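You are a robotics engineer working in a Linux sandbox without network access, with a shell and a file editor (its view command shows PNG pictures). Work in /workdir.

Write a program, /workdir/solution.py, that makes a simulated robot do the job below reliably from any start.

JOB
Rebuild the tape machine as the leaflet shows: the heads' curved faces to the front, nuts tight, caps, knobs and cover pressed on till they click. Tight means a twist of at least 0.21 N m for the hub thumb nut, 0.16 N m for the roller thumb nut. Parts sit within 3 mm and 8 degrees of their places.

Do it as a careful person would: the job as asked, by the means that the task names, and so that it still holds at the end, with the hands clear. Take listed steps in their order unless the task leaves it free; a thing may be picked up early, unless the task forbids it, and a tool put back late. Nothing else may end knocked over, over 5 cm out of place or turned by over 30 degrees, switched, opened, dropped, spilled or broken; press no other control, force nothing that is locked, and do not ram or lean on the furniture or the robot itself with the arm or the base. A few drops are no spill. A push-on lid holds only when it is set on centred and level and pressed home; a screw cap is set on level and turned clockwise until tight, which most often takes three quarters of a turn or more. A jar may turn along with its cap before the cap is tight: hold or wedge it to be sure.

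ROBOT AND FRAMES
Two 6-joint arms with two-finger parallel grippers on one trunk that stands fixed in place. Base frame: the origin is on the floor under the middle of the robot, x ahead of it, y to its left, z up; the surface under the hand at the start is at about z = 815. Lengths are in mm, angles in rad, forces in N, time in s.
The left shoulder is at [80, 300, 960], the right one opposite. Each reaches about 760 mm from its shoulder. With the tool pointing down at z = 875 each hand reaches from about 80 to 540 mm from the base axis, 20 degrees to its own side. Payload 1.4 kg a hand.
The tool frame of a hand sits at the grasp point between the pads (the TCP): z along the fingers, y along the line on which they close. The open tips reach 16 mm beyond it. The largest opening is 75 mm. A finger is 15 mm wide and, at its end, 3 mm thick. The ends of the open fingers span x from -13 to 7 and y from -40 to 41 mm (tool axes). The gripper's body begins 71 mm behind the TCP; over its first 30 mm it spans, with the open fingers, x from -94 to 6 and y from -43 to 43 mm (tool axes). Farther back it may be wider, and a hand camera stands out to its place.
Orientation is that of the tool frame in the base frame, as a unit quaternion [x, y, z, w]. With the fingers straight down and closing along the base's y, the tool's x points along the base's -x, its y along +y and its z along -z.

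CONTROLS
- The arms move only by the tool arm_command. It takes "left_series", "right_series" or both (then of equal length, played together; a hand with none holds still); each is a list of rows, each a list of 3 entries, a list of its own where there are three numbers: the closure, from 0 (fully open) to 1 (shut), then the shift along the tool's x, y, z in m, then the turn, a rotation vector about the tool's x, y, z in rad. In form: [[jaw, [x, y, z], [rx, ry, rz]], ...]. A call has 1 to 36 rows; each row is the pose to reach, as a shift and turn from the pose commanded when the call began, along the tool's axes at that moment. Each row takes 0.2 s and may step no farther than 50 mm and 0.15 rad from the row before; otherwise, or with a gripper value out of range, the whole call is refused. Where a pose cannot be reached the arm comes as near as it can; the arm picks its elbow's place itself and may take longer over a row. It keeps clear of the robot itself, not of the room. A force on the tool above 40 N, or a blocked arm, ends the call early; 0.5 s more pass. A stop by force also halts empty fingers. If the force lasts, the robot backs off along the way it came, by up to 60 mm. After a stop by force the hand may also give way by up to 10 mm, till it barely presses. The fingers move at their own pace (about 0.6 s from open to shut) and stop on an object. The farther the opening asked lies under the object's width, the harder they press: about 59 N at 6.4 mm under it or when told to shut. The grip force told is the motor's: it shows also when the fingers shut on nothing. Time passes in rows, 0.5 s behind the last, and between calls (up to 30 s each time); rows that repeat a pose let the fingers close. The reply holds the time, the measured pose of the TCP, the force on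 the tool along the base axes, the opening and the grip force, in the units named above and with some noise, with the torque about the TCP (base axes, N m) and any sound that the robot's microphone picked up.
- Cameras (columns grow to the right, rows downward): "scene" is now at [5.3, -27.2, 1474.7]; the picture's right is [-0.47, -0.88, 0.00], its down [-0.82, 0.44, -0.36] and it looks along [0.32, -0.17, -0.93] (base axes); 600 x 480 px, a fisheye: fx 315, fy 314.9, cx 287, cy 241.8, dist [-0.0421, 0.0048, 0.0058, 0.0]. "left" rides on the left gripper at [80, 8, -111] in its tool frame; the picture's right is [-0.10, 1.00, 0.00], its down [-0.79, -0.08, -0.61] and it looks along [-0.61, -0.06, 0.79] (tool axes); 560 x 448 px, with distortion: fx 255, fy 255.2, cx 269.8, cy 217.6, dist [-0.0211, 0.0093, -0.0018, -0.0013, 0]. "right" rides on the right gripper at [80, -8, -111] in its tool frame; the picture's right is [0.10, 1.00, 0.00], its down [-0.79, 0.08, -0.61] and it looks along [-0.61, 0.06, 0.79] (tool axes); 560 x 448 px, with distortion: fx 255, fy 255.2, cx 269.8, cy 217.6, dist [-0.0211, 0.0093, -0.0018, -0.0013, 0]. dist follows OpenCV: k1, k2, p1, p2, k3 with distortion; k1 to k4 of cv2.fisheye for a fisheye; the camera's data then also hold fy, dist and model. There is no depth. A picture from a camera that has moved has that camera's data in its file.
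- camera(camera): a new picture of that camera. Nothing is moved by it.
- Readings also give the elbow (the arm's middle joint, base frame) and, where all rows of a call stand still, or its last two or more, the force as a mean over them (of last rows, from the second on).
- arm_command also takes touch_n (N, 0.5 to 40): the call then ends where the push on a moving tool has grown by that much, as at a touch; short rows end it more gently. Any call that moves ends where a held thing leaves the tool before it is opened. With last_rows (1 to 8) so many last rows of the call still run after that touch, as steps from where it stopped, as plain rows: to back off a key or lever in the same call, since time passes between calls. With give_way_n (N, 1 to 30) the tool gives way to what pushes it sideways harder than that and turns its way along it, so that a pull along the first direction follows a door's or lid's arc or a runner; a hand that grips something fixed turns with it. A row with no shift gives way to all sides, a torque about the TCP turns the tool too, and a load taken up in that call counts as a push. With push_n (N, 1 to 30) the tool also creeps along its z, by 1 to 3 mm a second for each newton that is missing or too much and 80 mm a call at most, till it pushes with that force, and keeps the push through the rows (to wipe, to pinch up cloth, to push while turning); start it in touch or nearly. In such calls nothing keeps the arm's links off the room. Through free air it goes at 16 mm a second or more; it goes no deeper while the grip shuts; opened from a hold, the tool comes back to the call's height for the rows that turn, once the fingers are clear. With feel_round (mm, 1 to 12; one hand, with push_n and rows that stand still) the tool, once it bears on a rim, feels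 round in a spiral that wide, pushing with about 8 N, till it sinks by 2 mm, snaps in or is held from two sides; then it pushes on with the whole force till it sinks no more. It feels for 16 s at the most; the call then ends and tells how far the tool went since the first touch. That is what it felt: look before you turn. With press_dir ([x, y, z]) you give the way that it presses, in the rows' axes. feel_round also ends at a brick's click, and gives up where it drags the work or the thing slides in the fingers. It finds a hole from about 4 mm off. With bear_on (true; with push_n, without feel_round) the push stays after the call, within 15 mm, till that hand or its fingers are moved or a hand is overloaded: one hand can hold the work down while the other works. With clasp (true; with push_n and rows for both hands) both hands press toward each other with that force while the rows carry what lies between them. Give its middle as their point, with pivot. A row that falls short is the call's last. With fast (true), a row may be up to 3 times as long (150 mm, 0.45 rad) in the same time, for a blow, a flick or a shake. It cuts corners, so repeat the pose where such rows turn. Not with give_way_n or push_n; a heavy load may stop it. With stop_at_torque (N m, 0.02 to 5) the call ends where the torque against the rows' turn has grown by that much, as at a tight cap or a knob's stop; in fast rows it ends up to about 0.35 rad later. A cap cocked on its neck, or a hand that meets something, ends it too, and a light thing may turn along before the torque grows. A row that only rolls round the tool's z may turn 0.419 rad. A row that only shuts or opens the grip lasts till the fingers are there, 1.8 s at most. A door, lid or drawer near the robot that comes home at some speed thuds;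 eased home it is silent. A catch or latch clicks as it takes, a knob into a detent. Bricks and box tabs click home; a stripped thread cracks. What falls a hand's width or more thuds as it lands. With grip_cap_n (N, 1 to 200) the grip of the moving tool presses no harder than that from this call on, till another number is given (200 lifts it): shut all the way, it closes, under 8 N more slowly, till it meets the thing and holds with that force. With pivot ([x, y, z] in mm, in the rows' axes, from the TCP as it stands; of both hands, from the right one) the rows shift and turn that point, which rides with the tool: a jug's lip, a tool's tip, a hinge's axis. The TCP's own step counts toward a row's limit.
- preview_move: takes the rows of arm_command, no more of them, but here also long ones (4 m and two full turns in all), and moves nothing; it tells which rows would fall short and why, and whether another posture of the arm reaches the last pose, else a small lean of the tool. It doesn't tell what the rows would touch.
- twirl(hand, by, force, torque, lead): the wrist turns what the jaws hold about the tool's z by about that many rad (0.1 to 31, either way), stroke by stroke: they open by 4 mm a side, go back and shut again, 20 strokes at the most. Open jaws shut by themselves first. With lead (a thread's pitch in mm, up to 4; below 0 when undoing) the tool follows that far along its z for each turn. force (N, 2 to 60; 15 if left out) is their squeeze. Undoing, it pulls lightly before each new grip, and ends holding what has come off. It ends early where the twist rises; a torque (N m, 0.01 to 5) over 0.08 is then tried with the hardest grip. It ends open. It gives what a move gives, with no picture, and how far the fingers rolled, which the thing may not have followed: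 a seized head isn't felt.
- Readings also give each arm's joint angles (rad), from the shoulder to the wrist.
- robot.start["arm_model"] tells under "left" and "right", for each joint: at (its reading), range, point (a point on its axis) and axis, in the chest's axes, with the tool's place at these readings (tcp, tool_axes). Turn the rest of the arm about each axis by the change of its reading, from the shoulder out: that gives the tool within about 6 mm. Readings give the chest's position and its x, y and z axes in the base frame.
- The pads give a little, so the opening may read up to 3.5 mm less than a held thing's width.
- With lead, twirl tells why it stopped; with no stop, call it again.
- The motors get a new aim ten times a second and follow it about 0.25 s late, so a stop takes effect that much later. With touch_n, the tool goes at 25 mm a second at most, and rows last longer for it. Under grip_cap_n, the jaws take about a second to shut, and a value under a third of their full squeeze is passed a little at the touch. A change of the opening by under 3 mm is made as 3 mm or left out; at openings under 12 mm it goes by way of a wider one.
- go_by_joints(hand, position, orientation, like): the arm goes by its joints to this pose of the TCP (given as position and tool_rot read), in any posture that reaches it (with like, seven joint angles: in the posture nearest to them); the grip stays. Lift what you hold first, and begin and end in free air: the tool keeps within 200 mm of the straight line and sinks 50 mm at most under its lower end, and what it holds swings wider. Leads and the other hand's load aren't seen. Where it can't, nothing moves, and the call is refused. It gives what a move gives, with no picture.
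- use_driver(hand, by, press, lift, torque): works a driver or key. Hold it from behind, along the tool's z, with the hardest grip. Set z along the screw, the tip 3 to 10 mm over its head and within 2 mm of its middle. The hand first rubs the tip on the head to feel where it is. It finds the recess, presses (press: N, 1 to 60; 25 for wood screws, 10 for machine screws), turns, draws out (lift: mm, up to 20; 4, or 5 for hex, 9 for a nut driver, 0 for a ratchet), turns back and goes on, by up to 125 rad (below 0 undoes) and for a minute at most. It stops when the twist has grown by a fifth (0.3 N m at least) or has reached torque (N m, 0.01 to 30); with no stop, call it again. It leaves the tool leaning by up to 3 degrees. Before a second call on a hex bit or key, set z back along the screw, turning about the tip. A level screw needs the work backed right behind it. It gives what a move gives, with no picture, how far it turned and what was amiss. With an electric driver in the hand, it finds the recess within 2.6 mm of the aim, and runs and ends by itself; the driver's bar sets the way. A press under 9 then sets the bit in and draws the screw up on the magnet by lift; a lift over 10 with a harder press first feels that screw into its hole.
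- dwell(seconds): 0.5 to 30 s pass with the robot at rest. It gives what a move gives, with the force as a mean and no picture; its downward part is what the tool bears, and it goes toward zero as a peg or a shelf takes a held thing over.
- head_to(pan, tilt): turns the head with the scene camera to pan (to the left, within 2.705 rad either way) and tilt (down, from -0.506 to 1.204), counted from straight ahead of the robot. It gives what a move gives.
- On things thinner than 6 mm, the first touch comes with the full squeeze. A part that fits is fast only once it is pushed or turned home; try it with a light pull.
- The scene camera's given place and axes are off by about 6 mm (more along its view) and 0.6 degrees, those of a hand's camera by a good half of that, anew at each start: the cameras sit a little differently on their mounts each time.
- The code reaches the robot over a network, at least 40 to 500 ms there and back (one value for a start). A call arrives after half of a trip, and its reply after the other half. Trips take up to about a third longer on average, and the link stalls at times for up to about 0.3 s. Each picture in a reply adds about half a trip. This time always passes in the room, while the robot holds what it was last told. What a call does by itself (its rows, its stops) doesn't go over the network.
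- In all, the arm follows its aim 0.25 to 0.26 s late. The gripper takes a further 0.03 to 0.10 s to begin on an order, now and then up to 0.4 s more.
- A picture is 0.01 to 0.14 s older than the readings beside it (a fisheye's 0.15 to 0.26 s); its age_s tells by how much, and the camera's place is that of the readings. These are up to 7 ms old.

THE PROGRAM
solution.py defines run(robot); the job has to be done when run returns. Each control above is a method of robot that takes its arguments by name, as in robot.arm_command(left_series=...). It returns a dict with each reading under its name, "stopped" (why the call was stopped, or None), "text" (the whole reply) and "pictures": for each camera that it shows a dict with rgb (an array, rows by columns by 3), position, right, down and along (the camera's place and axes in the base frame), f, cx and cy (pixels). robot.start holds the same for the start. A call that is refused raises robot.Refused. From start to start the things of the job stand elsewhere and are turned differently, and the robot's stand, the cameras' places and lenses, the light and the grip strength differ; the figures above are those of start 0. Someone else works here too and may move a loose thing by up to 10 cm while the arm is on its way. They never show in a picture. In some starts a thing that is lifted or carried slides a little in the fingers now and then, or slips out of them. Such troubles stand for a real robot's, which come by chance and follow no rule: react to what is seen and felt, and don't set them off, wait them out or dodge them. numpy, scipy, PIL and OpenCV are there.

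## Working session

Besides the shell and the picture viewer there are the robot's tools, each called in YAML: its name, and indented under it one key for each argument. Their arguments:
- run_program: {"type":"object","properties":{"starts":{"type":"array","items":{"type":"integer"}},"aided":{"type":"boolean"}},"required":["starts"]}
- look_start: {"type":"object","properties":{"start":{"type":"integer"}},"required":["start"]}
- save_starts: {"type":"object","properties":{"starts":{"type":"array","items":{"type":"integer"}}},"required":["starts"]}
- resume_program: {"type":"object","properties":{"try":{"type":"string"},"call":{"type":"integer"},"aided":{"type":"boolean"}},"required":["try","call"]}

Start 0 reads:
time: 0.0
left_position: [306.7, 299.5, 1013.7]
left_tool_rot: [0.003, 1.0, 0.001, 0.0]
left_contact_force: [-0.4, 0.1, 0.7]
left_moment: [-0.01, 0.0, -0.02]
left_gripper_width: 75.0
left_grip_force: 0.0
left_joint angles: [0.003, 0.077, 0.0, 1.611, 1.454, 1.573, -0.002]
left_elbow: [99.9, 300.0, 1223.0]
right_position: [294.4, -263.1, 1013.6]
right_tool_rot: [0.001, 1.0, 0.003, 0.0]
right_contact_force: [-0.6, 0.4, -0.3]
right_moment: [-0.01, 0.03, 0.01]
right_gripper_width: 75.0
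right_grip_force: 0.0
right_joint angles: [0.129, 0.038, 0.0, 1.653, 1.449, 1.566, 0.133]
right_elbow: [89.8, -296.1, 1223.9]
chest position: [-0.0, -0.1, 960.2]
chest axes: [[1.0, -0.0004, 0.0], [0.0004, 1.0, 0.0], [0.0, 0.0, 1.0]]
head pan, tilt: [-0.487, 1.201]
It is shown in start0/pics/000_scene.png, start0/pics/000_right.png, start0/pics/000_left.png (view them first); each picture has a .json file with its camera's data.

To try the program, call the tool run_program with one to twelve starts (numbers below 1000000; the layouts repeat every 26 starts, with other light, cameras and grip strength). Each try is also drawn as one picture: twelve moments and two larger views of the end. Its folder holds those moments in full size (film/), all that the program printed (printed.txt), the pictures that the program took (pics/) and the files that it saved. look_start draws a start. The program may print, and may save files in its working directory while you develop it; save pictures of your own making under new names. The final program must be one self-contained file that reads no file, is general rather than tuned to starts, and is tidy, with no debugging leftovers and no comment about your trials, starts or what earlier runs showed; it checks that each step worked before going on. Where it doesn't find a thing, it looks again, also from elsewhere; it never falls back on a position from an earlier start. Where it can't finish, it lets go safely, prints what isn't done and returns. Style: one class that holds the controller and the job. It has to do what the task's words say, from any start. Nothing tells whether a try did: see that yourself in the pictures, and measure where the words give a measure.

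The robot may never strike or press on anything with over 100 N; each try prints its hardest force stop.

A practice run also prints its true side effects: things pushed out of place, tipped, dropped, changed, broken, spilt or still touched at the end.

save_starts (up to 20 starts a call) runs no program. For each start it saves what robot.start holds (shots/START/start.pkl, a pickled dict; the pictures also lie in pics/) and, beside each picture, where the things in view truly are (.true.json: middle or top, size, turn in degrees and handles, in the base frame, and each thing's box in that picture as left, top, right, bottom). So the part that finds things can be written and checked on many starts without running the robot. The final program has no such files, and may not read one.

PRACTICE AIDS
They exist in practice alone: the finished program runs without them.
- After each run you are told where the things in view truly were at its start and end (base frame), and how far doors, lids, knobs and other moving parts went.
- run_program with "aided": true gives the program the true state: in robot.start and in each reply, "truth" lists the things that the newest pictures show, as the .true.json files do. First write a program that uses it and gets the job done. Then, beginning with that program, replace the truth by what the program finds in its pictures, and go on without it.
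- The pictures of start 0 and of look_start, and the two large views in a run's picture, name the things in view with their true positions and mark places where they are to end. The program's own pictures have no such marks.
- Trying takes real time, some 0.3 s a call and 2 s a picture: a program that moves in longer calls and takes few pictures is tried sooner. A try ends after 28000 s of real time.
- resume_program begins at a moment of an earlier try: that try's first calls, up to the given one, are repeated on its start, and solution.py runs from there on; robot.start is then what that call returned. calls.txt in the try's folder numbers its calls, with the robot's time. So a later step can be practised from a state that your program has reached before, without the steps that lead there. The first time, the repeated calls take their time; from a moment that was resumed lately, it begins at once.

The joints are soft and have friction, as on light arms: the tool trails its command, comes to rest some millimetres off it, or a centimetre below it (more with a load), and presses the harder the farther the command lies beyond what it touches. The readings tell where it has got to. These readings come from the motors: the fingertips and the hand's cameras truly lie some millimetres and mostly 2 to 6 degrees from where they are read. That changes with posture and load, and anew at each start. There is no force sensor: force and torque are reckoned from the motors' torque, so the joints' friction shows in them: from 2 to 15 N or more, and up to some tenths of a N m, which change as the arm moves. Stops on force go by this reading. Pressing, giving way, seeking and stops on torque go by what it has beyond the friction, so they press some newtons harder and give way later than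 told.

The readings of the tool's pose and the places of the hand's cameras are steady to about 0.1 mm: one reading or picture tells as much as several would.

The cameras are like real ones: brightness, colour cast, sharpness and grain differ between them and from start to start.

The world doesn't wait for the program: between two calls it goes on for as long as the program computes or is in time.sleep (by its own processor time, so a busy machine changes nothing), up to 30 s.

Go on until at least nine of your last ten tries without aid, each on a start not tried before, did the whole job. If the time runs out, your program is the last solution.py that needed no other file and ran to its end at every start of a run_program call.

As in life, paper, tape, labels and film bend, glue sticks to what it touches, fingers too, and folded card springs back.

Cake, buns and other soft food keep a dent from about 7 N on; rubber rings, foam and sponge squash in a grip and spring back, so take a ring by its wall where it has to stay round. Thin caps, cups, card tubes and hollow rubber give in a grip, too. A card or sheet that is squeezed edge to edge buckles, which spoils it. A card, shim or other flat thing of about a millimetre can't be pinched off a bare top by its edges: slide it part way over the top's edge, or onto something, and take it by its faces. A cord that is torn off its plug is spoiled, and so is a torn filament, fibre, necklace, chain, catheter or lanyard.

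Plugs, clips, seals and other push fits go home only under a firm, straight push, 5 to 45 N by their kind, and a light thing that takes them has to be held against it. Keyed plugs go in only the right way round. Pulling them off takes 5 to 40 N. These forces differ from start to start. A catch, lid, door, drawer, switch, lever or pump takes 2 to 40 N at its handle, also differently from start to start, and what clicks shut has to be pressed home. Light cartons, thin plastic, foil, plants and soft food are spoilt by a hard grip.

```bash
cd /workdir && ls -laR . | head -50 && cat start0/pics/*.json; nproc; free -g; python3 -c "import cv2, numpy, scipy; print(cv2.__version__, numpy.__version__, scipy.__version__)"
```

```text
.:
total 16
drwxr-xr-x  4 agent agent 4096 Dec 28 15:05 .
drwxr-xr-x 22 root  root  4096 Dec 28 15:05 ..
drwxr-xr-x  2 agent agent 4096 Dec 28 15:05 pics
drwxr-xr-x  3 agent agent 4096 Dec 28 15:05 start0

./pics:
total 8
drwxr-xr-x 2 agent agent 4096 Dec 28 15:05 .
drwxr-xr-x 4 agent agent 4096 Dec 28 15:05 ..

./start0:
total 12
drwxr-xr-x 3 agent agent 4096 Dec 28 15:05 .
drwxr-xr-x 4 agent agent 4096 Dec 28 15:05 ..
drwxr-xr-x 2 agent agent 4096 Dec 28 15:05 pics

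./start0/pics:
total 1020
drwxr-xr-x 2 agent agent   4096 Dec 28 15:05 .
drwxr-xr-x 3 agent agent   4096 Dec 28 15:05 ..
-rw-r--r-- 1 agent agent    277 Jan  1  1970 000_left.json
-rw-r--r-- 1 agent agent 292894 Jan  1  1970 000_left.png
-rw-r--r-- 1 agent agent    274 Jan  1  1970 000_right.json
-rw-r--r-- 1 agent agent 307826 Jan  1  1970 000_right.png
-rw-r--r-- 1 agent agent    267 Jan  1  1970 000_scene.json
-rw-r--r-- 1 agent agent 415216 Jan  1  1970 000_scene.png
{"position": [226.0, 308.1, 1123.7], "right": [0.1034, 0.9946, 0.0016], "down": [0.7875, -0.0829, 0.6107], "along": [0.6075, -0.0619, -0.7918], "f": 255.0, "cx": 269.8, "cy": 217.6, "fy": 255.2, "dist": [-0.0211, 0.0093, -0.0018, -0.0013, 0], "model": "radial", "age_s": 0.045}{"position": [214.9, -271.4, 1123.9], "right": [-0.094, 0.9956, 0.005], "down": [0.7875, 0.0714, 0.6121], "along": [0.609, 0.0615, -0.7907], "f": 255.0, "cx": 269.8, "cy": 217.6, "fy": 255.2, "dist": [-0.0211, 0.0093, -0.0018, -0.0013, 0], "model": "radial", "age_s": 0.021}{"position": [5.3, -27.2, 1474.7], "right": [-0.4682, -0.8836, 0.0], "down": [-0.8236, 0.4364, -0.3624], "along": [0.3202, -0.1697, -0.932], "f": 315.0, "cx": 287.0, "cy": 241.8, "fy": 314.9, "dist": [-0.0421, 0.0048, 0.0058, 0.0], "model": "fisheye", "age_s": 0.238}2
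               total        used        free      shared  buff/cache   available
Mem:               3           0           3           0           0           3
Swap:              0           0           0
4.12.0 2.3.5 1.16.1
```

View /workdir/start0/pics/000_scene.png

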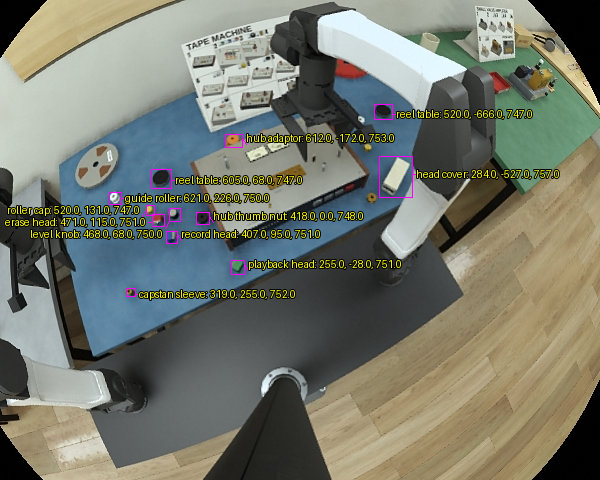

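View /workdir/start0/pics/000_right.png

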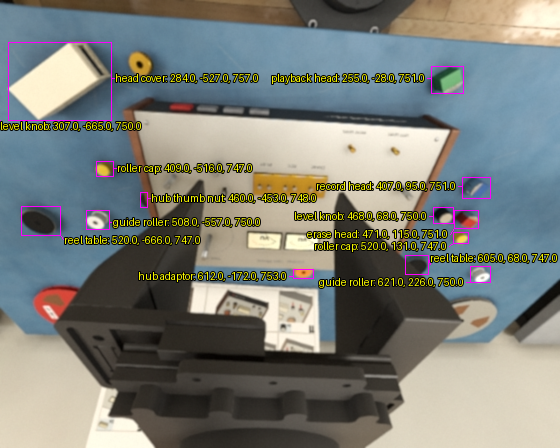

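View /workdir/start0/pics/000_left.png

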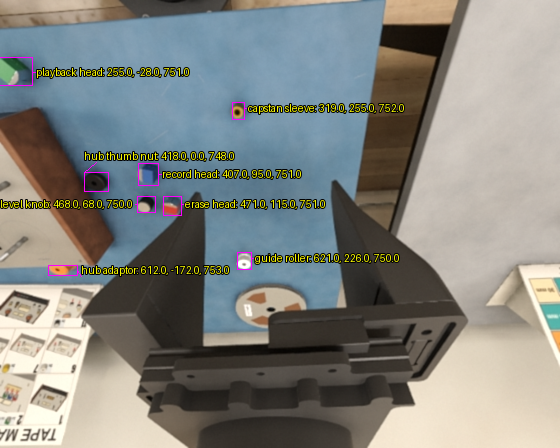

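save_starts:
  starts: [0,1,2,3,4,5,6,7,8,9,10,11,12,13,14,15,16,17,18,19]

```text
shots/0: start.pkl, pics/000_scene.true.json, pics/000_right.true.json, pics/000_left.true.json
shots/1: start.pkl, pics/000_scene.true.json, pics/000_right.true.json, pics/000_left.true.json
shots/2: start.pkl, pics/000_scene.true.json, pics/000_right.true.json, pics/000_left.true.json
shots/3: start.pkl, pics/000_scene.true.json, pics/000_right.true.json, pics/000_left.true.json
shots/4: start.pkl, pics/000_scene.true.json, pics/000_right.true.json, pics/000_left.true.json
shots/5: start.pkl, pics/000_scene.true.json, pics/000_right.true.json, pics/000_left.true.json
shots/6: start.pkl, pics/000_scene.true.json, pics/000_right.true.json, pics/000_left.true.json
shots/7: start.pkl, pics/000_scene.true.json, pics/000_right.true.json, pics/000_left.true.json
shots/8: start.pkl, pics/000_scene.true.json, pics/000_right.true.json, pics/000_left.true.json
shots/9: start.pkl, pics/000_scene.true.json, pics/000_right.true.json, pics/000_left.true.json
shots/10: start.pkl, pics/000_scene.true.json, pics/000_right.true.json, pics/000_left.true.json
shots/11: start.pkl, pics/000_scene.true.json, pics/000_right.true.json, pics/000_left.true.json
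shots/12: start.pkl, pics/000_scene.true.json, pics/000_right.true.json, pics/000_left.true.json
shots/13: start.pkl, pics/000_scene.true.json, pics/000_right.true.json, pics/000_left.true.json
shots/14: start.pkl, pics/000_scene.true.json, pics/000_right.true.json, pics/000_left.true.json
shots/15: start.pkl, pics/000_scene.true.json, pics/000_right.true.json, pics/000_left.true.json
shots/16: start.pkl, pics/000_scene.true.json, pics/000_right.true.json, pics/000_left.true.json
shots/17: start.pkl, pics/000_scene.true.json, pics/000_right.true.json, pics/000_left.true.json
shots/18: start.pkl, pics/000_scene.true.json, pics/000_right.true.json, pics/000_left.true.json
shots/19: start.pkl, pics/000_scene.true.json, pics/000_right.true.json, pics/000_left.true.json
```

save_starts:
  starts: [20,21,22,23,24,25,26,27]

```text
shots/20: start.pkl, pics/000_scene.true.json, pics/000_right.true.json, pics/000_left.true.json
shots/21: start.pkl, pics/000_scene.true.json, pics/000_right.true.json, pics/000_left.true.json
shots/22: start.pkl, pics/000_scene.true.json, pics/000_right.true.json, pics/000_left.true.json
shots/23: start.pkl, pics/000_scene.true.json, pics/000_right.true.json, pics/000_left.true.json
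shots/24: start.pkl, pics/000_scene.true.json, pics/000_right.true.json, pics/000_left.true.json
shots/25: start.pkl, pics/000_scene.true.json, pics/000_right.true.json, pics/000_left.true.json
shots/26: start.pkl, pics/000_scene.true.json, pics/000_right.true.json, pics/000_left.true.json
shots/27: start.pkl, pics/000_scene.true.json, pics/000_right.true.json, pics/000_left.true.json
```

look_start:
  start: 1

```text
time: 0.0
left_position: [306.1, 383.9, 1011.2]
left_tool_rot: [0.0, 1.0, 0.005, -0.001]
left_contact_force: [-0.5, 0.2, -0.4]
left_moment: [0.02, 0.01, 0.05]
left_gripper_width: 75.0
left_grip_force: 0.0
left_joint angles: [-0.276, 0.117, 0.0, 1.578, 1.445, 1.581, -0.276]
left_elbow: [108.9, 313.8, 1222.2]
right_position: [193.1, -524.0, 1013.3]
right_tool_rot: [-0.001, 1.0, -0.007, -0.001]
right_contact_force: [0.2, 0.7, 0.1]
right_moment: [-0.02, 0.01, 0.01]
right_gripper_width: 75.0
right_grip_force: 0.0
right_joint angles: [-0.895, 0.049, 0.0, 1.644, 1.44, 1.581, -0.897]
right_elbow: [80.2, -325.8, 1224.0]
chest position: [-0.1, 0.2, 960.1]
chest axes: [[1.0, -0.0004, 0.0], [0.0004, 1.0, 0.0], [0.0, 0.0, 1.0]]
head pan, tilt: [-0.023, 0.682]
pictures: runs/003_start1/pics/000_scene.png, runs/003_start1/pics/000_right.png, runs/003_start1/pics/000_left.png
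```

```bash
cd /workdir && ls shots/0/pics; cat shots/0/pics/000_scene.true.json; echo; python3 -c "
import pickle
d=pickle.load(open('shots/0/start.pkl','rb'))
for k,v in d.items():
    if k=='pictures':
        for c,p in v.items(): print(c,{a:(b if a!='rgb' else b.shape) for a,b in p.items()})
    else: print(k,repr(v))
"
```

```text
000_left.json
000_left.png
000_left.true.json
000_right.json
000_right.png
000_right.true.json
000_scene.json
000_scene.png
000_scene.true.json
{"time_s": 0.0, "things": [{"name": "reel table", "centre": [605.0, 68.0, 747.0], "size": [56.0, 56.0, 14.0], "yaw": -28.0, "tilt": 0, "foot_top_z": [740.0, 754.0], "box": [151, 169, 171, 188]}, {"name": "hub adaptor", "centre": [612.0, -172.0, 753.0], "size": [48.0, 48.0, 26.0], "yaw": 7.0, "tilt": 0, "foot_top_z": [740.0, 766.0], "box": [225, 134, 242, 147]}, {"name": "guide roller", "centre": [621.0, 226.0, 750.0], "size": [28.0, 28.0, 20.0], "yaw": 146.0, "tilt": 0, "foot_top_z": [740.0, 760.0], "box": [109, 192, 121, 204]}, {"name": "reel table", "centre": [520.0, -666.0, 747.0], "size": [56.0, 56.0, 14.0], "yaw": 110.0, "tilt": 0, "foot_top_z": [740.0, 754.0], "box": [374, 104, 392, 119]}, {"name": "guide roller", "centre": [508.0, -557.0, 750.0], "size": [28.0, 28.0, 20.0], "yaw": 87.0, "tilt": 0, "foot_top_z": [740.0, 760.0]}, {"name": "erase head", "centre": [471.0, 115.0, 751.0], "size": [24.0, 23.0, 23.0], "yaw": -110.0, "tilt": 0, "foot_top_z": [740.0, 763.0], "box": [152, 214, 164, 226]}, {"name": "record head", "centre": [407.0, 95.0, 751.0], "size": [24.0, 23.0, 23.0], "yaw": -17.0, "tilt": 0, "foot_top_z": [740.0, 763.0], "box": [166, 231, 177, 243]}, {"name": "playback head", "centre": [255.0, -28.0, 751.0], "size": [24.0, 23.0, 23.0], "yaw": 125.0, "tilt": 0, "foot_top_z": [740.0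, 763.0], "box": [231, 260, 244, 274]}, {"name": "capstan sleeve", "centre": [319.0, 255.0, 752.0], "size": [16.0, 16.0, 24.0], "yaw": 105.0, "tilt": 0, "foot_top_z": [740.0, 764.0], "box": [126, 288, 135, 296]}, {"name": "hub thumb nut", "centre": [418.0, 0.0, 748.0], "size": [32.0, 32.0, 16.0], "yaw": -101.0, "tilt": 0, "foot_top_z": [740.0, 756.0], "box": [196, 212, 209, 224]}, {"name": "roller cap", "centre": [520.0, 131.0, 747.0], "size": [20.0, 20.0, 14.0], "yaw": -78.0, "tilt": 0, "foot_top_z": [740.0, 754.0], "box": [146, 205, 154, 215]}, {"name": "level knob", "centre": [468.0, 68.0, 750.0], "size": [24.0, 24.0, 20.0], "yaw": -52.0, "tilt": 0, "foot_top_z": [740.0, 760.0], "box": [169, 208, 180, 221]}, {"name": "hub thumb nut", "centre": [460.0, -453.0, 748.0], "size": [32.0, 32.0, 16.0], "yaw": -87.0, "tilt": 0, "foot_top_z": [740.0, 756.0]}, {"name": "roller cap", "centre": [409.0, -516.0, 747.0], "size": [20.0, 20.0, 14.0], "yaw": -104.0, "tilt": 0, "foot_top_z": [740.0, 754.0]}, {"name": "level knob", "centre": [307.0, -665.0, 750.0], "size": [24.0, 24.0, 20.0], "yaw": -102.0, "tilt": 0, "foot_top_z": [740.0, 760.0]}, {"name": "head cover", "centre": [284.0, -527.0, 757.0], "size": [107.0, 41.0, 34.0], "yaw": -61.0, "tilt": 0, "foot_top_z": [740.0, 774.0], "box": [379, 156, 412, 197]}]}
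stopped None
text 'time: 0.0\nleft_position: [306.7, 299.5, 1013.7]\nleft_tool_rot: [0.003, 1.0, 0.001, 0.0]\nleft_contact_force: [-0.4, 0.1, 0.7]\nleft_moment: [-0.01, 0.0, -0.02]\nleft_gripper_width: 75.0\nleft_grip_force: 0.0\nleft_joint angles: [0.003, 0.077, 0.0, 1.611, 1.454, 1.573, -0.002]\nleft_elbow: [99.9, 300.0, 1223.0]\nright_position: [294.4, -263.1, 1013.6]\nright_tool_rot: [0.001, 1.0, 0.003, 0.0]\nright_contact_force: [-0.6, 0.4, -0.3]\nright_moment: [-0.01, 0.03, 0.01]\nright_gripper_width: 75.0\nright_grip_force: 0.0\nright_joint angles: [0.129, 0.038, 0.0, 1.653, 1.449, 1.566, 0.133]\nright_elbow: [89.8, -296.1, 1223.9]\nchest position: [-0.0, -0.1, 960.2]\nchest axes: [[1.0, -0.0004, 0.0], [0.0004, 1.0, 0.0], [0.0, 0.0, 1.0]]\nhead pan, tilt: [-0.487, 1.201]'
time 0.0
left_position [306.7, 299.5, 1013.7]
left_tool_rot [0.003, 1.0, 0.001, 0.0]
left_contact_force [-0.4, 0.1, 0.7]
left_moment [-0.01, 0.0, -0.02]
left_gripper_width 75.0
left_grip_force 0.0
left_joint angles [0.003, 0.077, 0.0, 1.611, 1.454, 1.573, -0.002]
left_elbow [99.9, 300.0, 1223.0]
right_position [294.4, -263.1, 1013.6]
right_tool_rot [0.001, 1.0, 0.003, 0.0]
right_contact_force [-0.6, 0.4, -0.3]
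right_moment [-0.01, 0.03, 0.01]
right_gripper_width 75.0
right_grip_force 0.0
right_joint angles [0.129, 0.038, 0.0, 1.653, 1.449, 1.566, 0.133]
right_elbow [89.8, -296.1, 1223.9]
chest position [-0.0, -0.1, 960.2]
chest axes [[1.0, -0.0004, 0.0], [0.0004, 1.0, 0.0], [0.0, 0.0, 1.0]]
head pan, tilt [-0.487, 1.201]
scene {'position': array([   5.3,  -27.2, 1474.7]), 'right': array([-0.4682, -0.8836,  0.    ]), 'down': array([-0.8236,  0.4364, -0.3624]), 'along': array([ 0.3202, -0.1697, -0.932 ]), 'f': 315.0, 'cx': 287.0, 'cy': 241.8, 'fy': 314.9, 'dist': array([-0.0421,  0.0048,  0.0058,  0.    ]), 'model': 'fisheye', 'age_s': 0.238, 'rgb': (480, 600, 3)}
right {'position': array([ 214.9, -271.4, 1123.9]), 'right': array([-0.094 ,  0.9956,  0.005 ]), 'down': array([0.7875, 0.0714, 0.6121]), 'along': array([ 0.609 ,  0.0615, -0.7907]), 'f': 255.0, 'cx': 269.8, 'cy': 217.6, 'fy': 255.2, 'dist': array([-0.0211,  0.0093, -0.0018, -0.0013,  0.    ]), 'model': 'radial', 'age_s': 0.021, 'rgb': (448, 560, 3)}
left {'position': array([ 226. ,  308.1, 1123.7]), 'right': array([0.1034, 0.9946, 0.0016]), 'down': array([ 0.7875, -0.0829,  0.6107]), 'along': array([ 0.6075, -0.0619, -0.7918]), 'f': 255.0, 'cx': 269.8, 'cy': 217.6, 'fy': 255.2, 'dist': array([-0.0211,  0.0093, -0.0018, -0.0013,  0.    ]), 'model': 'radial', 'age_s': 0.045, 'rgb': (448, 560, 3)}
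arm_model {'left': {'at': [0.00279, 0.07679, 0.0, 1.61146, 1.45403, 1.57202, -0.00227], 'range': [[-2.58309, 3.01942], [-1.53589, 2.05949], [0.0, 0.0], [0.03491, 3.05433], [-1.53589, 1.53589], [0.03491, 3.10669], [-2.05949, 2.05949]], 'point': [[60.0, 300.0, -40.9], [80.0, 299.9, 0.0], [80.0, 299.9, 0.0], [100.3, 299.9, 263.2], [350.6, 299.2, 294.1], [390.1, 299.1, 220.1], [350.5, 299.2, 184.8]], 'axis': [[0.0, 0.0, -1.0], [0.0027, 1.0, 0.0], [0.0, 0.0, 0.0], [0.0027, 1.0, 0.0], [0.0027, 1.0, 0.0], [1.0, -0.0027, -0.0007], [0.0007, -0.0012, 1.0]], 'slides': [False, False, False, False, False, False, False], 'tcp': [306.5, 299.6, 53.8], 'tool_axes': [[-1.0, 0.005, 0.0007], [0.005, 1.0, 0.0012], [-0.0007, 0.0012, -1.0]]}, 'right': {'at': [0.13003, 0.03857, 0.0, 1.65283, 1.44932, 1.56608, 0.13195], 'range': [[-2.58309, 3.01942], [-1.53589, 2.05949], [0.0, 0.0], [0.03491, 3.05433], [-1.53589, 1.53589], [0.03491, 3.10669], [-2.05949, 2.05949]], 'point': [[60.0, -300.0, -40.9], [79.8, -297.4, 0.0], [79.8, -297.4, 0.0], [89.9, -296.1, 263.8], [338.2, -263.6, 293.9], [377.5, -258.5, 219.9], [338.3, -263.5, 184.6]], 'axis': [[0.0, 0.0, 1.0], [-0.1296, 0.9916, 0.0], [0.0, 0.0, 0.0], [-0.1296, 0.9916, 0.0], [-0.1296, 0.9916, 0.0], [-0.9916, -0.1296, -0.0009], [0.0003, 0.0048, -1.0]], 'slides': [False, False, False, False, False, False, False], 'tcp': [294.4, -262.7, 53.6], 'tool_axes': [[-1.0, 0.002, -0.0003], [0.002, 1.0, 0.0048], [0.0003, 0.0048, -1.0]]}}
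```

View /workdir/runs/003_start1/pics/000_scene.png

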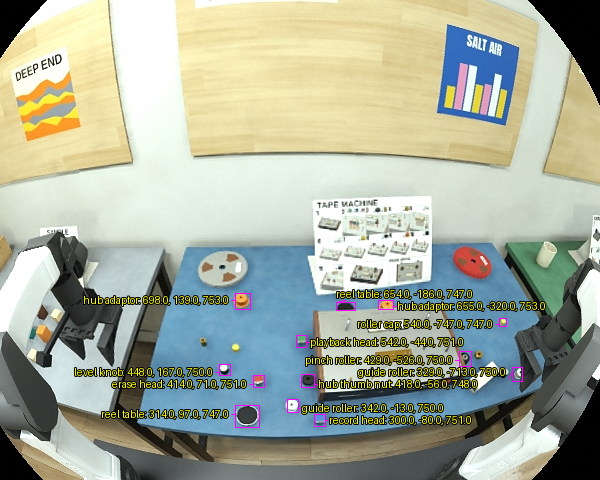

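```bash
cd /workdir && ls && cat > /tmp/tab.py <<'E'
import json,glob
for s in range(28):
    th={}
    for c in ['scene','left','right']:
        for t in json.load(open(f'shots/{s}/pics/000_{c}.true.json'))['things']:
            th[(t['name'],tuple(t['centre']))]=t
    print(s,len(th))
    if s<3 or s>25:
        for k in sorted(th): 
            t=th[k];print('   ',{a:b for a,b in t.items() if a!='box'})
E
python3 /tmp/tab.py
```

```text
pics
runs
shots
start0
0 16
    {'name': 'capstan sleeve', 'centre': [319.0, 255.0, 752.0], 'size': [16.0, 16.0, 24.0], 'yaw': 105.0, 'tilt': 0, 'foot_top_z': [740.0, 764.0]}
    {'name': 'erase head', 'centre': [471.0, 115.0, 751.0], 'size': [24.0, 23.0, 23.0], 'yaw': -110.0, 'tilt': 0, 'foot_top_z': [740.0, 763.0]}
    {'name': 'guide roller', 'centre': [508.0, -557.0, 750.0], 'size': [28.0, 28.0, 20.0], 'yaw': 87.0, 'tilt': 0, 'foot_top_z': [740.0, 760.0]}
    {'name': 'guide roller', 'centre': [621.0, 226.0, 750.0], 'size': [28.0, 28.0, 20.0], 'yaw': 146.0, 'tilt': 0, 'foot_top_z': [740.0, 760.0]}
    {'name': 'head cover', 'centre': [284.0, -527.0, 757.0], 'size': [107.0, 41.0, 34.0], 'yaw': -61.0, 'tilt': 0, 'foot_top_z': [740.0, 774.0]}
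    {'name': 'hub adaptor', 'centre': [612.0, -172.0, 753.0], 'size': [48.0, 48.0, 26.0], 'yaw': 7.0, 'tilt': 0, 'foot_top_z': [740.0, 766.0]}
    {'name': 'hub thumb nut', 'centre': [418.0, 0.0, 748.0], 'size': [32.0, 32.0, 16.0], 'yaw': -101.0, 'tilt': 0, 'foot_top_z': [740.0, 756.0]}
    {'name': 'hub thumb nut', 'centre': [460.0, -453.0, 748.0], 'size': [32.0, 32.0, 16.0], 'yaw': -87.0, 'tilt': 0, 'foot_top_z': [740.0, 756.0]}
    {'name': 'level knob', 'centre': [307.0, -665.0, 750.0], 'size': [24.0, 24.0, 20.0], 'yaw': -102.0, 'tilt': 0, 'foot_top_z': [740.0, 760.0]}
    {'name': 'level knob', 'centre': [468.0, 68.0, 750.0], 'size': [24.0, 24.0, 20.0], 'yaw': -52.0, 'tilt': 0, 'foot_top_z': [740.0, 760.0]}
    {'name': 'playback head', 'centre': [255.0, -28.0, 751.0], 'size': [24.0, 23.0, 23.0], 'yaw': 125.0, 'tilt': 0, 'foot_top_z': [740.0, 763.0]}
    {'name': 'record head', 'centre': [407.0, 95.0, 751.0], 'size': [24.0, 23.0, 23.0], 'yaw': -17.0, 'tilt': 0, 'foot_top_z': [740.0, 763.0]}
    {'name': 'reel table', 'centre': [520.0, -666.0, 747.0], 'size': [56.0, 56.0, 14.0], 'yaw': 110.0, 'tilt': 0, 'foot_top_z': [740.0, 754.0]}
    {'name': 'reel table', 'centre': [605.0, 68.0, 747.0], 'size': [56.0, 56.0, 14.0], 'yaw': -28.0, 'tilt': 0, 'foot_top_z': [740.0, 754.0]}
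    {'name': 'roller cap', 'centre': [409.0, -516.0, 747.0], 'size': [20.0, 20.0, 14.0], 'yaw': -104.0, 'tilt': 0, 'foot_top_z': [740.0, 754.0]}
    {'name': 'roller cap', 'centre': [520.0, 131.0, 747.0], 'size': [20.0, 20.0, 14.0], 'yaw': -78.0, 'tilt': 0, 'foot_top_z': [740.0, 754.0]}
1 16
    {'name': 'capstan sleeve', 'centre': [533.0, 237.0, 752.0], 'size': [16.0, 16.0, 24.0], 'yaw': 85.0, 'tilt': 0, 'foot_top_z': [740.0, 764.0]}
    {'name': 'erase head', 'centre': [414.0, 71.0, 751.0], 'size': [24.0, 23.0, 23.0], 'yaw': -78.0, 'tilt': 0, 'foot_top_z': [740.0, 763.0]}
    {'name': 'guide roller', 'centre': [329.0, -713.0, 750.0], 'size': [28.0, 28.0, 20.0], 'yaw': -53.0, 'tilt': 0, 'foot_top_z': [740.0, 760.0]}
    {'name': 'guide roller', 'centre': [342.0, -13.0, 750.0], 'size': [28.0, 28.0, 20.0], 'yaw': -95.0, 'tilt': 0, 'foot_top_z': [740.0, 760.0]}
    {'name': 'hub adaptor', 'centre': [655.0, -320.0, 753.0], 'size': [48.0, 48.0, 26.0], 'yaw': -74.0, 'tilt': 0, 'foot_top_z': [740.0, 766.0]}
    {'name': 'hub adaptor', 'centre': [698.0, 139.0, 753.0], 'size': [48.0, 48.0, 26.0], 'yaw': -23.0, 'tilt': 0, 'foot_top_z': [740.0, 766.0]}
    {'name': 'hub thumb nut', 'centre': [418.0, -56.0, 748.0], 'size': [32.0, 32.0, 16.0], 'yaw': -118.0, 'tilt': 0, 'foot_top_z': [740.0, 756.0]}
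    {'name': 'hub thumb nut', 'centre': [616.0, -487.0, 748.0], 'size': [32.0, 32.0, 16.0], 'yaw': -78.0, 'tilt': 0, 'foot_top_z': [740.0, 756.0]}
    {'name': 'level knob', 'centre': [448.0, 167.0, 750.0], 'size': [24.0, 24.0, 20.0], 'yaw': -7.0, 'tilt': 0, 'foot_top_z': [740.0, 760.0]}
    {'name': 'pinch roller', 'centre': [429.0, -526.0, 750.0], 'size': [36.0, 36.0, 20.0], 'yaw': -41.0, 'tilt': 0, 'foot_top_z': [740.0, 760.0]}
    {'name': 'playback head', 'centre': [542.0, -44.0, 751.0], 'size': [24.0, 23.0, 23.0], 'yaw': -84.0, 'tilt': 0, 'foot_top_z': [740.0, 763.0]}
    {'name': 'record head', 'centre': [300.0, -80.0, 751.0], 'size': [24.0, 23.0, 23.0], 'yaw': -91.0, 'tilt': 0, 'foot_top_z': [740.0, 763.0]}
    {'name': 'reel table', 'centre': [314.0, 97.0, 747.0], 'size': [56.0, 56.0, 14.0], 'yaw': 26.0, 'tilt': 0, 'foot_top_z': [740.0, 754.0]}
    {'name': 'reel table', 'centre': [654.0, -186.0, 747.0], 'size': [56.0, 56.0, 14.0], 'yaw': -106.0, 'tilt': 0, 'foot_top_z': [740.0, 754.0]}
    {'name': 'roller cap', 'centre': [521.0, 141.0, 747.0], 'size': [20.0, 20.0, 14.0], 'yaw': -51.0, 'tilt': 0, 'foot_top_z': [740.0, 754.0]}
    {'name': 'roller cap', 'centre': [540.0, -747.0, 747.0], 'size': [20.0, 20.0, 14.0], 'yaw': 154.0, 'tilt': 0, 'foot_top_z': [740.0, 754.0]}
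2 16
    {'name': 'capstan sleeve', 'centre': [169.0, 14.0, 752.0], 'size': [16.0, 16.0, 24.0], 'yaw': -9.0, 'tilt': 0, 'foot_top_z': [740.0, 764.0]}
    {'name': 'erase head', 'centre': [206.0, 190.0, 751.0], 'size': [24.0, 23.0, 23.0], 'yaw': -122.0, 'tilt': 0, 'foot_top_z': [740.0, 763.0]}
    {'name': 'guide roller', 'centre': [184.0, 133.0, 750.0], 'size': [28.0, 28.0, 20.0], 'yaw': 154.0, 'tilt': 0, 'foot_top_z': [740.0, 760.0]}
    {'name': 'guide roller', 'centre': [520.0, -556.0, 750.0], 'size': [28.0, 28.0, 20.0], 'yaw': 4.0, 'tilt': 0, 'foot_top_z': [740.0, 760.0]}
    {'name': 'hub adaptor', 'centre': [409.0, 302.0, 753.0], 'size': [48.0, 48.0, 26.0], 'yaw': 154.0, 'tilt': 0, 'foot_top_z': [740.0, 766.0]}
    {'name': 'hub adaptor', 'centre': [439.0, -400.0, 753.0], 'size': [48.0, 48.0, 26.0], 'yaw': 98.0, 'tilt': 0, 'foot_top_z': [740.0, 766.0]}
    {'name': 'hub thumb nut', 'centre': [296.0, -446.0, 748.0], 'size': [32.0, 32.0, 16.0], 'yaw': -86.0, 'tilt': 0, 'foot_top_z': [740.0, 756.0]}
    {'name': 'hub thumb nut', 'centre': [415.0, 149.0, 748.0], 'size': [32.0, 32.0, 16.0], 'yaw': -79.0, 'tilt': 0, 'foot_top_z': [740.0, 756.0]}
    {'name': 'level knob', 'centre': [193.0, 236.0, 750.0], 'size': [24.0, 24.0, 20.0], 'yaw': 103.0, 'tilt': 0, 'foot_top_z': [740.0, 760.0]}
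    {'name': 'level knob', 'centre': [375.0, -396.0, 750.0], 'size': [24.0, 24.0, 20.0], 'yaw': -98.0, 'tilt': 0, 'foot_top_z': [740.0, 760.0]}
    {'name': 'playback head', 'centre': [294.0, 93.0, 751.0], 'size': [24.0, 23.0, 23.0], 'yaw': -122.0, 'tilt': 0, 'foot_top_z': [740.0, 763.0]}
    {'name': 'record head', 'centre': [261.0, 203.0, 751.0], 'size': [24.0, 23.0, 23.0], 'yaw': -64.0, 'tilt': 0, 'foot_top_z': [740.0, 763.0]}
    {'name': 'reel table', 'centre': [512.0, -80.0, 747.0], 'size': [56.0, 56.0, 14.0], 'yaw': 25.0, 'tilt': 0, 'foot_top_z': [740.0, 754.0]}
    {'name': 'reel table', 'centre': [513.0, -222.0, 747.0], 'size': [56.0, 56.0, 14.0], 'yaw': 64.0, 'tilt': 0, 'foot_top_z': [740.0, 754.0]}
    {'name': 'roller cap', 'centre': [281.0, 298.0, 747.0], 'size': [20.0, 20.0, 14.0], 'yaw': -102.0, 'tilt': 0, 'foot_top_z': [740.0, 754.0]}
    {'name': 'roller cap', 'centre': [381.0, -536.0, 747.0], 'size': [20.0, 20.0, 14.0], 'yaw': -86.0, 'tilt': 0, 'foot_top_z': [740.0, 754.0]}
3 16
4 16
5 16
6 16
7 16
8 16
9 16
10 16
11 16
12 16
13 16
14 16
15 16
16 16
17 16
18 16
19 16
20 16
21 16
22 16
23 16
24 16
25 16
26 16
    {'name': 'capstan sleeve', 'centre': [319.0, 255.0, 752.0], 'size': [16.0, 16.0, 24.0], 'yaw': 105.0, 'tilt': 0, 'foot_top_z': [740.0, 764.0]}
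    {'name': 'erase head', 'centre': [471.0, 115.0, 751.0], 'size': [24.0, 23.0, 23.0], 'yaw': -110.0, 'tilt': 0, 'foot_top_z': [740.0, 763.0]}
    {'name': 'guide roller', 'centre': [508.0, -557.0, 750.0], 'size': [28.0, 28.0, 20.0], 'yaw': 87.0, 'tilt': 0, 'foot_top_z': [740.0, 760.0]}
    {'name': 'guide roller', 'centre': [621.0, 226.0, 750.0], 'size': [28.0, 28.0, 20.0], 'yaw': 146.0, 'tilt': 0, 'foot_top_z': [740.0, 760.0]}
    {'name': 'head cover', 'centre': [284.0, -527.0, 757.0], 'size': [107.0, 41.0, 34.0], 'yaw': -61.0, 'tilt': 0, 'foot_top_z': [740.0, 774.0]}
    {'name': 'hub adaptor', 'centre': [612.0, -172.0, 753.0], 'size': [48.0, 48.0, 26.0], 'yaw': 7.0, 'tilt': 0, 'foot_top_z': [740.0, 766.0]}
    {'name': 'hub thumb nut', 'centre': [418.0, 0.0, 748.0], 'size': [32.0, 32.0, 16.0], 'yaw': -101.0, 'tilt': 0, 'foot_top_z': [740.0, 756.0]}
    {'name': 'hub thumb nut', 'centre': [460.0, -453.0, 748.0], 'size': [32.0, 32.0, 16.0], 'yaw': -87.0, 'tilt': 0, 'foot_top_z': [740.0, 756.0]}
    {'name': 'level knob', 'centre': [307.0, -665.0, 750.0], 'size': [24.0, 24.0, 20.0], 'yaw': -102.0, 'tilt': 0, 'foot_top_z': [740.0, 760.0]}
    {'name': 'level knob', 'centre': [468.0, 68.0, 750.0], 'size': [24.0, 24.0, 20.0], 'yaw': -52.0, 'tilt': 0, 'foot_top_z': [740.0, 760.0]}
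    {'name': 'playback head', 'centre': [255.0, -28.0, 751.0], 'size': [24.0, 23.0, 23.0], 'yaw': 125.0, 'tilt': 0, 'foot_top_z': [740.0, 763.0]}
    {'name': 'record head', 'centre': [407.0, 95.0, 751.0], 'size': [24.0, 23.0, 23.0], 'yaw': -17.0, 'tilt': 0, 'foot_top_z': [740.0, 763.0]}
    {'name': 'reel table', 'centre': [520.0, -666.0, 747.0], 'size': [56.0, 56.0, 14.0], 'yaw': 110.0, 'tilt': 0, 'foot_top_z': [740.0, 754.0]}
    {'name': 'reel table', 'centre': [605.0, 68.0, 747.0], 'size': [56.0, 56.0, 14.0], 'yaw': -28.0, 'tilt': 0, 'foot_top_z': [740.0, 754.0]}
    {'name': 'roller cap', 'centre': [409.0, -516.0, 747.0], 'size': [20.0, 20.0, 14.0], 'yaw': -104.0, 'tilt': 0, 'foot_top_z': [740.0, 754.0]}
    {'name': 'roller cap', 'centre': [520.0, 131.0, 747.0], 'size': [20.0, 20.0, 14.0], 'yaw': -78.0, 'tilt': 0, 'foot_top_z': [740.0, 754.0]}
27 16
    {'name': 'capstan sleeve', 'centre': [533.0, 237.0, 752.0], 'size': [16.0, 16.0, 24.0], 'yaw': 85.0, 'tilt': 0, 'foot_top_z': [740.0, 764.0]}
    {'name': 'erase head', 'centre': [414.0, 71.0, 751.0], 'size': [24.0, 23.0, 23.0], 'yaw': -78.0, 'tilt': 0, 'foot_top_z': [740.0, 763.0]}
    {'name': 'guide roller', 'centre': [329.0, -713.0, 750.0], 'size': [28.0, 28.0, 20.0], 'yaw': -53.0, 'tilt': 0, 'foot_top_z': [740.0, 760.0]}
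    {'name': 'guide roller', 'centre': [342.0, -13.0, 750.0], 'size': [28.0, 28.0, 20.0], 'yaw': -95.0, 'tilt': 0, 'foot_top_z': [740.0, 760.0]}
    {'name': 'hub adaptor', 'centre': [655.0, -320.0, 753.0], 'size': [48.0, 48.0, 26.0], 'yaw': -74.0, 'tilt': 0, 'foot_top_z': [740.0, 766.0]}
    {'name': 'hub adaptor', 'centre': [698.0, 139.0, 753.0], 'size': [48.0, 48.0, 26.0], 'yaw': -23.0, 'tilt': 0, 'foot_top_z': [740.0, 766.0]}
    {'name': 'hub thumb nut', 'centre': [418.0, -56.0, 748.0], 'size': [32.0, 32.0, 16.0], 'yaw': -118.0, 'tilt': 0, 'foot_top_z': [740.0, 756.0]}
    {'name': 'hub thumb nut', 'centre': [616.0, -487.0, 748.0], 'size': [32.0, 32.0, 16.0], 'yaw': -78.0, 'tilt': 0, 'foot_top_z': [740.0, 756.0]}
    {'name': 'level knob', 'centre': [346.0, -655.0, 750.0], 'size': [24.0, 24.0, 20.0], 'yaw': 81.0, 'tilt': 0, 'foot_top_z': [740.0, 760.0]}
    {'name': 'level knob', 'centre': [448.0, 167.0, 750.0], 'size': [24.0, 24.0, 20.0], 'yaw': -7.0, 'tilt': 0, 'foot_top_z': [740.0, 760.0]}
    {'name': 'pinch roller', 'centre': [429.0, -526.0, 750.0], 'size': [36.0, 36.0, 20.0], 'yaw': -41.0, 'tilt': 0, 'foot_top_z': [740.0, 760.0]}
    {'name': 'playback head', 'centre': [542.0, -44.0, 751.0], 'size': [24.0, 23.0, 23.0], 'yaw': -84.0, 'tilt': 0, 'foot_top_z': [740.0, 763.0]}
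    {'name': 'record head', 'centre': [300.0, -80.0, 751.0], 'size': [24.0, 23.0, 23.0], 'yaw': -91.0, 'tilt': 0, 'foot_top_z': [740.0, 763.0]}
    {'name': 'reel table', 'centre': [314.0, 97.0, 747.0], 'size': [56.0, 56.0, 14.0], 'yaw': 26.0, 'tilt': 0, 'foot_top_z': [740.0, 754.0]}
    {'name': 'reel table', 'centre': [654.0, -186.0, 747.0], 'size': [56.0, 56.0, 14.0], 'yaw': -106.0, 'tilt': 0, 'foot_top_z': [740.0, 754.0]}
    {'name': 'roller cap', 'centre': [521.0, 141.0, 747.0], 'size': [20.0, 20.0, 14.0], 'yaw': -51.0, 'tilt': 0, 'foot_top_z': [740.0, 754.0]}
```

```bash
cd /workdir && cat > solution.py <<'E'
import numpy as np, json, time
from scipy.spatial.transform import Rotation as Rot
def down(yaw=0.0, pitch=0.0):
    R0=np.array([[-1,0,0],[0,1,0],[0,0,-1.0]])
    return Rot.from_euler('z',yaw).as_matrix()@Rot.from_euler('y',-pitch).as_matrix()@R0
def run(robot):
    print([a for a in dir(robot) if not a.startswith('_')])
    print(robot.start.get('truth'))
    def go(h,p,R):
        try:
            r=robot.go_by_joints(hand=h,position=list(map(float,p)),orientation=Rot.from_matrix(R).as_quat().tolist())
            print(r['text']); print(list(r.keys()))
        except robot.Refused as e: print('refused',e)
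    def cam(c):
        r=robot.camera(camera=c); print(c, r['text']); print(list(r.keys()))
        if 'truth' in r: print(json.dumps(r['truth']))
    go('right',[150,-550,1050],down(-0.9))
    go('left',[150,550,1050],down(0.9))
    r=robot.head_to(pan=-0.3,tilt=0.9); print(r['text'], r.keys()); print(json.dumps(r.get('truth')))
    go('right',[380,-250,900],down(0,-0.3))
    cam('right')
    go('right',[560,-200,950],down(0,0.1))
    cam('right')
    go('right',[640,-200,1020],down(0,0.7))
    cam('right')
    r=robot.arm_command(right_series=[[0,[0,0,-0.01],[0,0,0]]]); print(r['text'],r.keys(), r['pictures'].keys())
E
```

```text
(no output)
```

run_program:
  starts: [0]
  aided: true

```text
start 0: the program ran to its end; ended at 5 s after 10 calls; force stops 0; side effects: none; picture: runs/004_start0/film.png
truly, at the start (base frame, mm): reel table middle [605.0, 68.0, 747.0], turned -28.0 degrees; hub adaptor middle [612.0, -172.0, 753.0], turned 7.0 degrees; guide roller middle [621.0, 226.0, 750.0], turned 146.0 degrees; reel table middle [520.0, -666.0, 747.0], turned 110.0 degrees; guide roller middle [508.0, -557.0, 750.0], turned 87.0 degrees; erase head middle [471.0, 115.0, 751.0], turned -110.0 degrees; record head middle [407.0, 95.0, 751.0], turned -17.0 degrees; playback head middle [255.0, -28.0, 751.0], turned 125.0 degrees; capstan sleeve middle [319.0, 255.0, 752.0], turned 105.0 degrees; hub thumb nut middle [418.0, 0.0, 748.0], turned -101.0 degrees; roller cap middle [520.0, 131.0, 747.0], turned -78.0 degrees; level knob middle [468.0, 68.0, 750.0], turned -52.0 degrees; hub thumb nut middle [460.0, -453.0, 748.0], turned -87.0 degrees; roller cap middle [409.0, -516.0, 747.0], turned -104.0 degrees; level knob middle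 [307.0, -665.0, 750.0], turned -102.0 degrees; head cover middle [284.0, -527.0, 757.0], turned -61.0 degrees
truly, at the end (base frame, mm): reel table middle [605.0, 68.0, 747.0], turned -28.0 degrees; hub adaptor middle [612.0, -172.0, 753.0], turned 7.0 degrees; guide roller middle [621.0, 226.0, 750.0], turned 146.0 degrees; guide roller middle [508.0, -557.0, 750.0], turned 87.0 degrees; erase head middle [471.0, 115.0, 751.0], turned -110.0 degrees; record head middle [407.0, 95.0, 751.0], turned -17.0 degrees; playback head middle [255.0, -28.0, 751.0], turned 125.0 degrees; capstan sleeve middle [319.0, 255.0, 752.0], turned 105.0 degrees; pinch roller middle [590.0, -508.0, 750.0], turned 29.0 degrees; hub thumb nut middle [418.0, 0.0, 748.0], turned -101.0 degrees; roller cap middle [520.0, 131.0, 747.0], turned -78.0 degrees; level knob middle [468.0, 68.0, 750.0], turned -52.0 degrees; roller cap middle [409.0, -516.0, 747.0], turned -104.0 degrees; level knob middle [307.0, -665.0, 750.0], turned -102.0 degrees; head cover middle [284.0, -527.0, 757.0], turned -61.0 degrees; roller thumb nut middle [259.0, -423.0, 748.0], turned -116.0 degrees
0, 23.0], "yaw": 125.0, "tilt": 0, "foot_top_z": [740.0, 763.0]}, {"name": "capstan sleeve", "centre": [319.0, 255.0, 752.0], "size": [16.0, 16.0, 24.0], "yaw": 105.0, "tilt": 0, "foot_top_z": [740.0, 764.0]}, {"name": "pinch roller", "centre": [590.0, -508.0, 750.0], "size": [36.0, 36.0, 20.0], "yaw": 29.0, "tilt": 0, "foot_top_z": [740.0, 760.0]}, {"name": "hub thumb nut", "centre": [418.0, 0.0, 748.0], "size": [32.0, 32.0, 16.0], "yaw": -101.0, "tilt": 0, "foot_top_z": [740.0, 756.0]}, {"name": "roller cap", "centre": [520.0, 131.0, 747.0], "size": [20.0, 20.0, 14.0], "yaw": -78.0, "tilt": 0, "foot_top_z": [740.0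, 754.0]}, {"name": "level knob", "centre": [468.0, 68.0, 750.0], "size": [24.0, 24.0, 20.0], "yaw": -52.0, "tilt": 0, "foot_top_z": [740.0, 760.0]}, {"name": "roller cap", "centre": [409.0, -516.0, 747.0], "size": [20.0, 20.0, 14.0], "yaw": -104.0, "tilt": 0, "foot_top_z": [740.0, 754.0]}, {"name": "head cover", "centre": [284.0, -527.0, 757.0], "size": [107.0, 41.0, 34.0], "yaw": -61.0, "tilt": 0, "foot_top_z": [740.0, 774.0]}, {"name": "roller thumb nut", "centre": [259.0, -423.0, 748.0], "size": [26.0, 26.0, 16.0], "yaw": -116.0, "tilt": 0, "foot_top_z": [740.0, 756.0]}]
time: 4.6
left_position: [306.6, 299.4, 1013.7]
left_tool_rot: [0.003, 1.0, 0.001, 0.0]
left_contact_force: [0.3, -0.7, -0.4]
left_moment: [-0.01, -0.01, -0.06]
left_gripper_width: 75.0
left_grip_force: 0.1
left_joint angles: [0.003, 0.077, 0.0, 1.611, 1.454, 1.573, -0.002]
left_elbow: [99.9, 300.0, 1223.0]
right_position: [382.6, -250.5, 909.5]
right_tool_rot: [-0.001, 0.989, 0.001, -0.148]
right_contact_force: [-8.8, 0.2, -1.2]
right_moment: [0.02, -0.04, -0.07]
right_gripper_width: 75.0
right_grip_force: 0.0
right_joint angles: [0.119, 0.689, 0.0, 1.269, 1.477, 1.536, 0.112]
right_elbow: [246.9, -278.0, 1164.1]
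right joints allow a turn about the tool's z of: [1.92, -2.269]
chest position: [-0.0, -0.1, 960.2]
chest axes: [[1.0, 0.0, 0.0], [0.0, 1.0, 0.0], [0.0, 0.0, 1.0]]
head pan, tilt: [-0.298, 0.902] dict_keys(['stopped', 'text', 'time', 'left_position', 'left_tool_rot', 'left_contact_force', 'left_moment', 'left_gripper_width', 'left_grip_force', 'left_joint angles', 'left_elbow', 'right_position', 'right_tool_rot', 'right_contact_force', 'right_moment', 'right_gripper_width', 'right_grip_force', 'right_joint angles', 'right_elbow', "right joints allow a turn about the tool's z of", 'chest position', 'chest axes', 'head pan, tilt', 'truth', 'pictures']) dict_keys([])
```

```bash
cd /workdir; ls runs/004_start0 runs/004_start0/*/; cat runs/004_start0/calls.txt | cut -c1-250; grep -v -e '^left_' -e '^chest' -e '^right_' runs/004_start0/printed.txt | cut -c1-400
```

```text
runs/004_start0:
calls.txt
film
film.png
pics
printed.txt
solution.py

runs/004_start0/film/:
00_0s.png
01_0s.png
02_0s.png
03_0s.png
04_0s.png
05_0s.png
06_5s.png
07_5s.png
08_5s.png
09_5s.png
10_5s.png
11_5s.png

runs/004_start0/pics/:
000_left.json
000_left.png
000_right.json
000_right.png
000_scene.json
000_scene.png
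005_right.json
005_right.png
007_right.json
007_right.png
009_right.json
009_right.png
1 1.6 s head_to
2 2.8 s go_by_joints
3 3.0 s camera
4 3.3 s camera
5 3.7 s camera
6 4.6 s arm_command
['Refused', 'start']
[{'name': 'reel table', 'centre': [605.0, 68.0, 747.0], 'size': [56.0, 56.0, 14.0], 'yaw': -28.0, 'tilt': 0, 'foot_top_z': [740.0, 754.0]}, {'name': 'hub adaptor', 'centre': [612.0, -172.0, 753.0], 'size': [48.0, 48.0, 26.0], 'yaw': 7.0, 'tilt': 0, 'foot_top_z': [740.0, 766.0]}, {'name': 'guide roller', 'centre': [621.0, 226.0, 750.0], 'size': [28.0, 28.0, 20.0], 'yaw': 146.0, 'tilt': 0, 'foot_top
refused it found no way there; nothing moved
refused it found no way there; nothing moved
time: 1.6
head pan, tilt: [-0.298, 0.902] dict_keys(['stopped', 'text', 'time', 'left_position', 'left_tool_rot', 'left_contact_force', 'left_moment', 'left_gripper_width', 'left_grip_force', 'left_joint angles', 'left_elbow', 'right_position', 'right_tool_rot', 'right_contact_force', 'right_moment', 'right_gripper_width', 'right_grip_force', 'right_joint angles', 'right_elbow', 'chest position', 'chest axe
[{"name": "reel table", "centre": [605.0, 68.0, 747.0], "size": [56.0, 56.0, 14.0], "yaw": -28.0, "tilt": 0, "foot_top_z": [740.0, 754.0]}, {"name": "hub adaptor", "centre": [612.0, -172.0, 753.0], "size": [48.0, 48.0, 26.0], "yaw": 7.0, "tilt": 0, "foot_top_z": [740.0, 766.0]}, {"name": "guide roller", "centre": [621.0, 226.0, 750.0], "size": [28.0, 28.0, 20.0], "yaw": 146.0, "tilt": 0, "foot_top
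time: 2.8
head pan, tilt: [-0.298, 0.902]
['stopped', 'text', 'time', 'left_position', 'left_tool_rot', 'left_contact_force', 'left_moment', 'left_gripper_width', 'left_grip_force', 'left_joint angles', 'left_elbow', 'right_position', 'right_tool_rot', 'right_contact_force', 'right_moment', 'right_gripper_width', 'right_grip_force', 'right_joint angles', 'right_elbow', 'chest position', 'chest axes', 'head pan, tilt', 'truth', 'pictures']
right taken
['stopped', 'text', 'taken', 'truth', 'pictures']
[{"name": "reel table", "centre": [605.0, 68.0, 747.0], "size": [56.0, 56.0, 14.0], "yaw": -28.0, "tilt": 0, "foot_top_z": [740.0, 754.0]}, {"name": "hub adaptor", "centre": [612.0, -172.0, 753.0], "size": [48.0, 48.0, 26.0], "yaw": 7.0, "tilt": 0, "foot_top_z": [740.0, 766.0]}, {"name": "guide roller", "centre": [621.0, 226.0, 750.0], "size": [28.0, 28.0, 20.0], "yaw": 146.0, "tilt": 0, "foot_top
refused it found no way there; nothing moved
right taken
['stopped', 'text', 'taken', 'truth', 'pictures']
[{"name": "reel table", "centre": [605.0, 68.0, 747.0], "size": [56.0, 56.0, 14.0], "yaw": -28.0, "tilt": 0, "foot_top_z": [740.0, 754.0]}, {"name": "hub adaptor", "centre": [612.0, -172.0, 753.0], "size": [48.0, 48.0, 26.0], "yaw": 7.0, "tilt": 0, "foot_top_z": [740.0, 766.0]}, {"name": "guide roller", "centre": [621.0, 226.0, 750.0], "size": [28.0, 28.0, 20.0], "yaw": 146.0, "tilt": 0, "foot_top
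refused it found no way there; nothing moved
right taken
['stopped', 'text', 'taken', 'truth', 'pictures']
[{"name": "reel table", "centre": [605.0, 68.0, 747.0], "size": [56.0, 56.0, 14.0], "yaw": -28.0, "tilt": 0, "foot_top_z": [740.0, 754.0]}, {"name": "hub adaptor", "centre": [612.0, -172.0, 753.0], "size": [48.0, 48.0, 26.0], "yaw": 7.0, "tilt": 0, "foot_top_z": [740.0, 766.0]}, {"name": "guide roller", "centre": [621.0, 226.0, 750.0], "size": [28.0, 28.0, 20.0], "yaw": 146.0, "tilt": 0, "foot_top
time: 4.6
right joints allow a turn about the tool's z of: [1.92, -2.269]
head pan, tilt: [-0.298, 0.902] dict_keys(['stopped', 'text', 'time', 'left_position', 'left_tool_rot', 'left_contact_force', 'left_moment', 'left_gripper_width', 'left_grip_force', 'left_joint angles', 'left_elbow', 'right_position', 'right_tool_rot', 'right_contact_force', 'right_moment', 'right_gripper_width', 'right_grip_force', 'right_joint angles', 'right_elbow', "right joints allow a turn a
```

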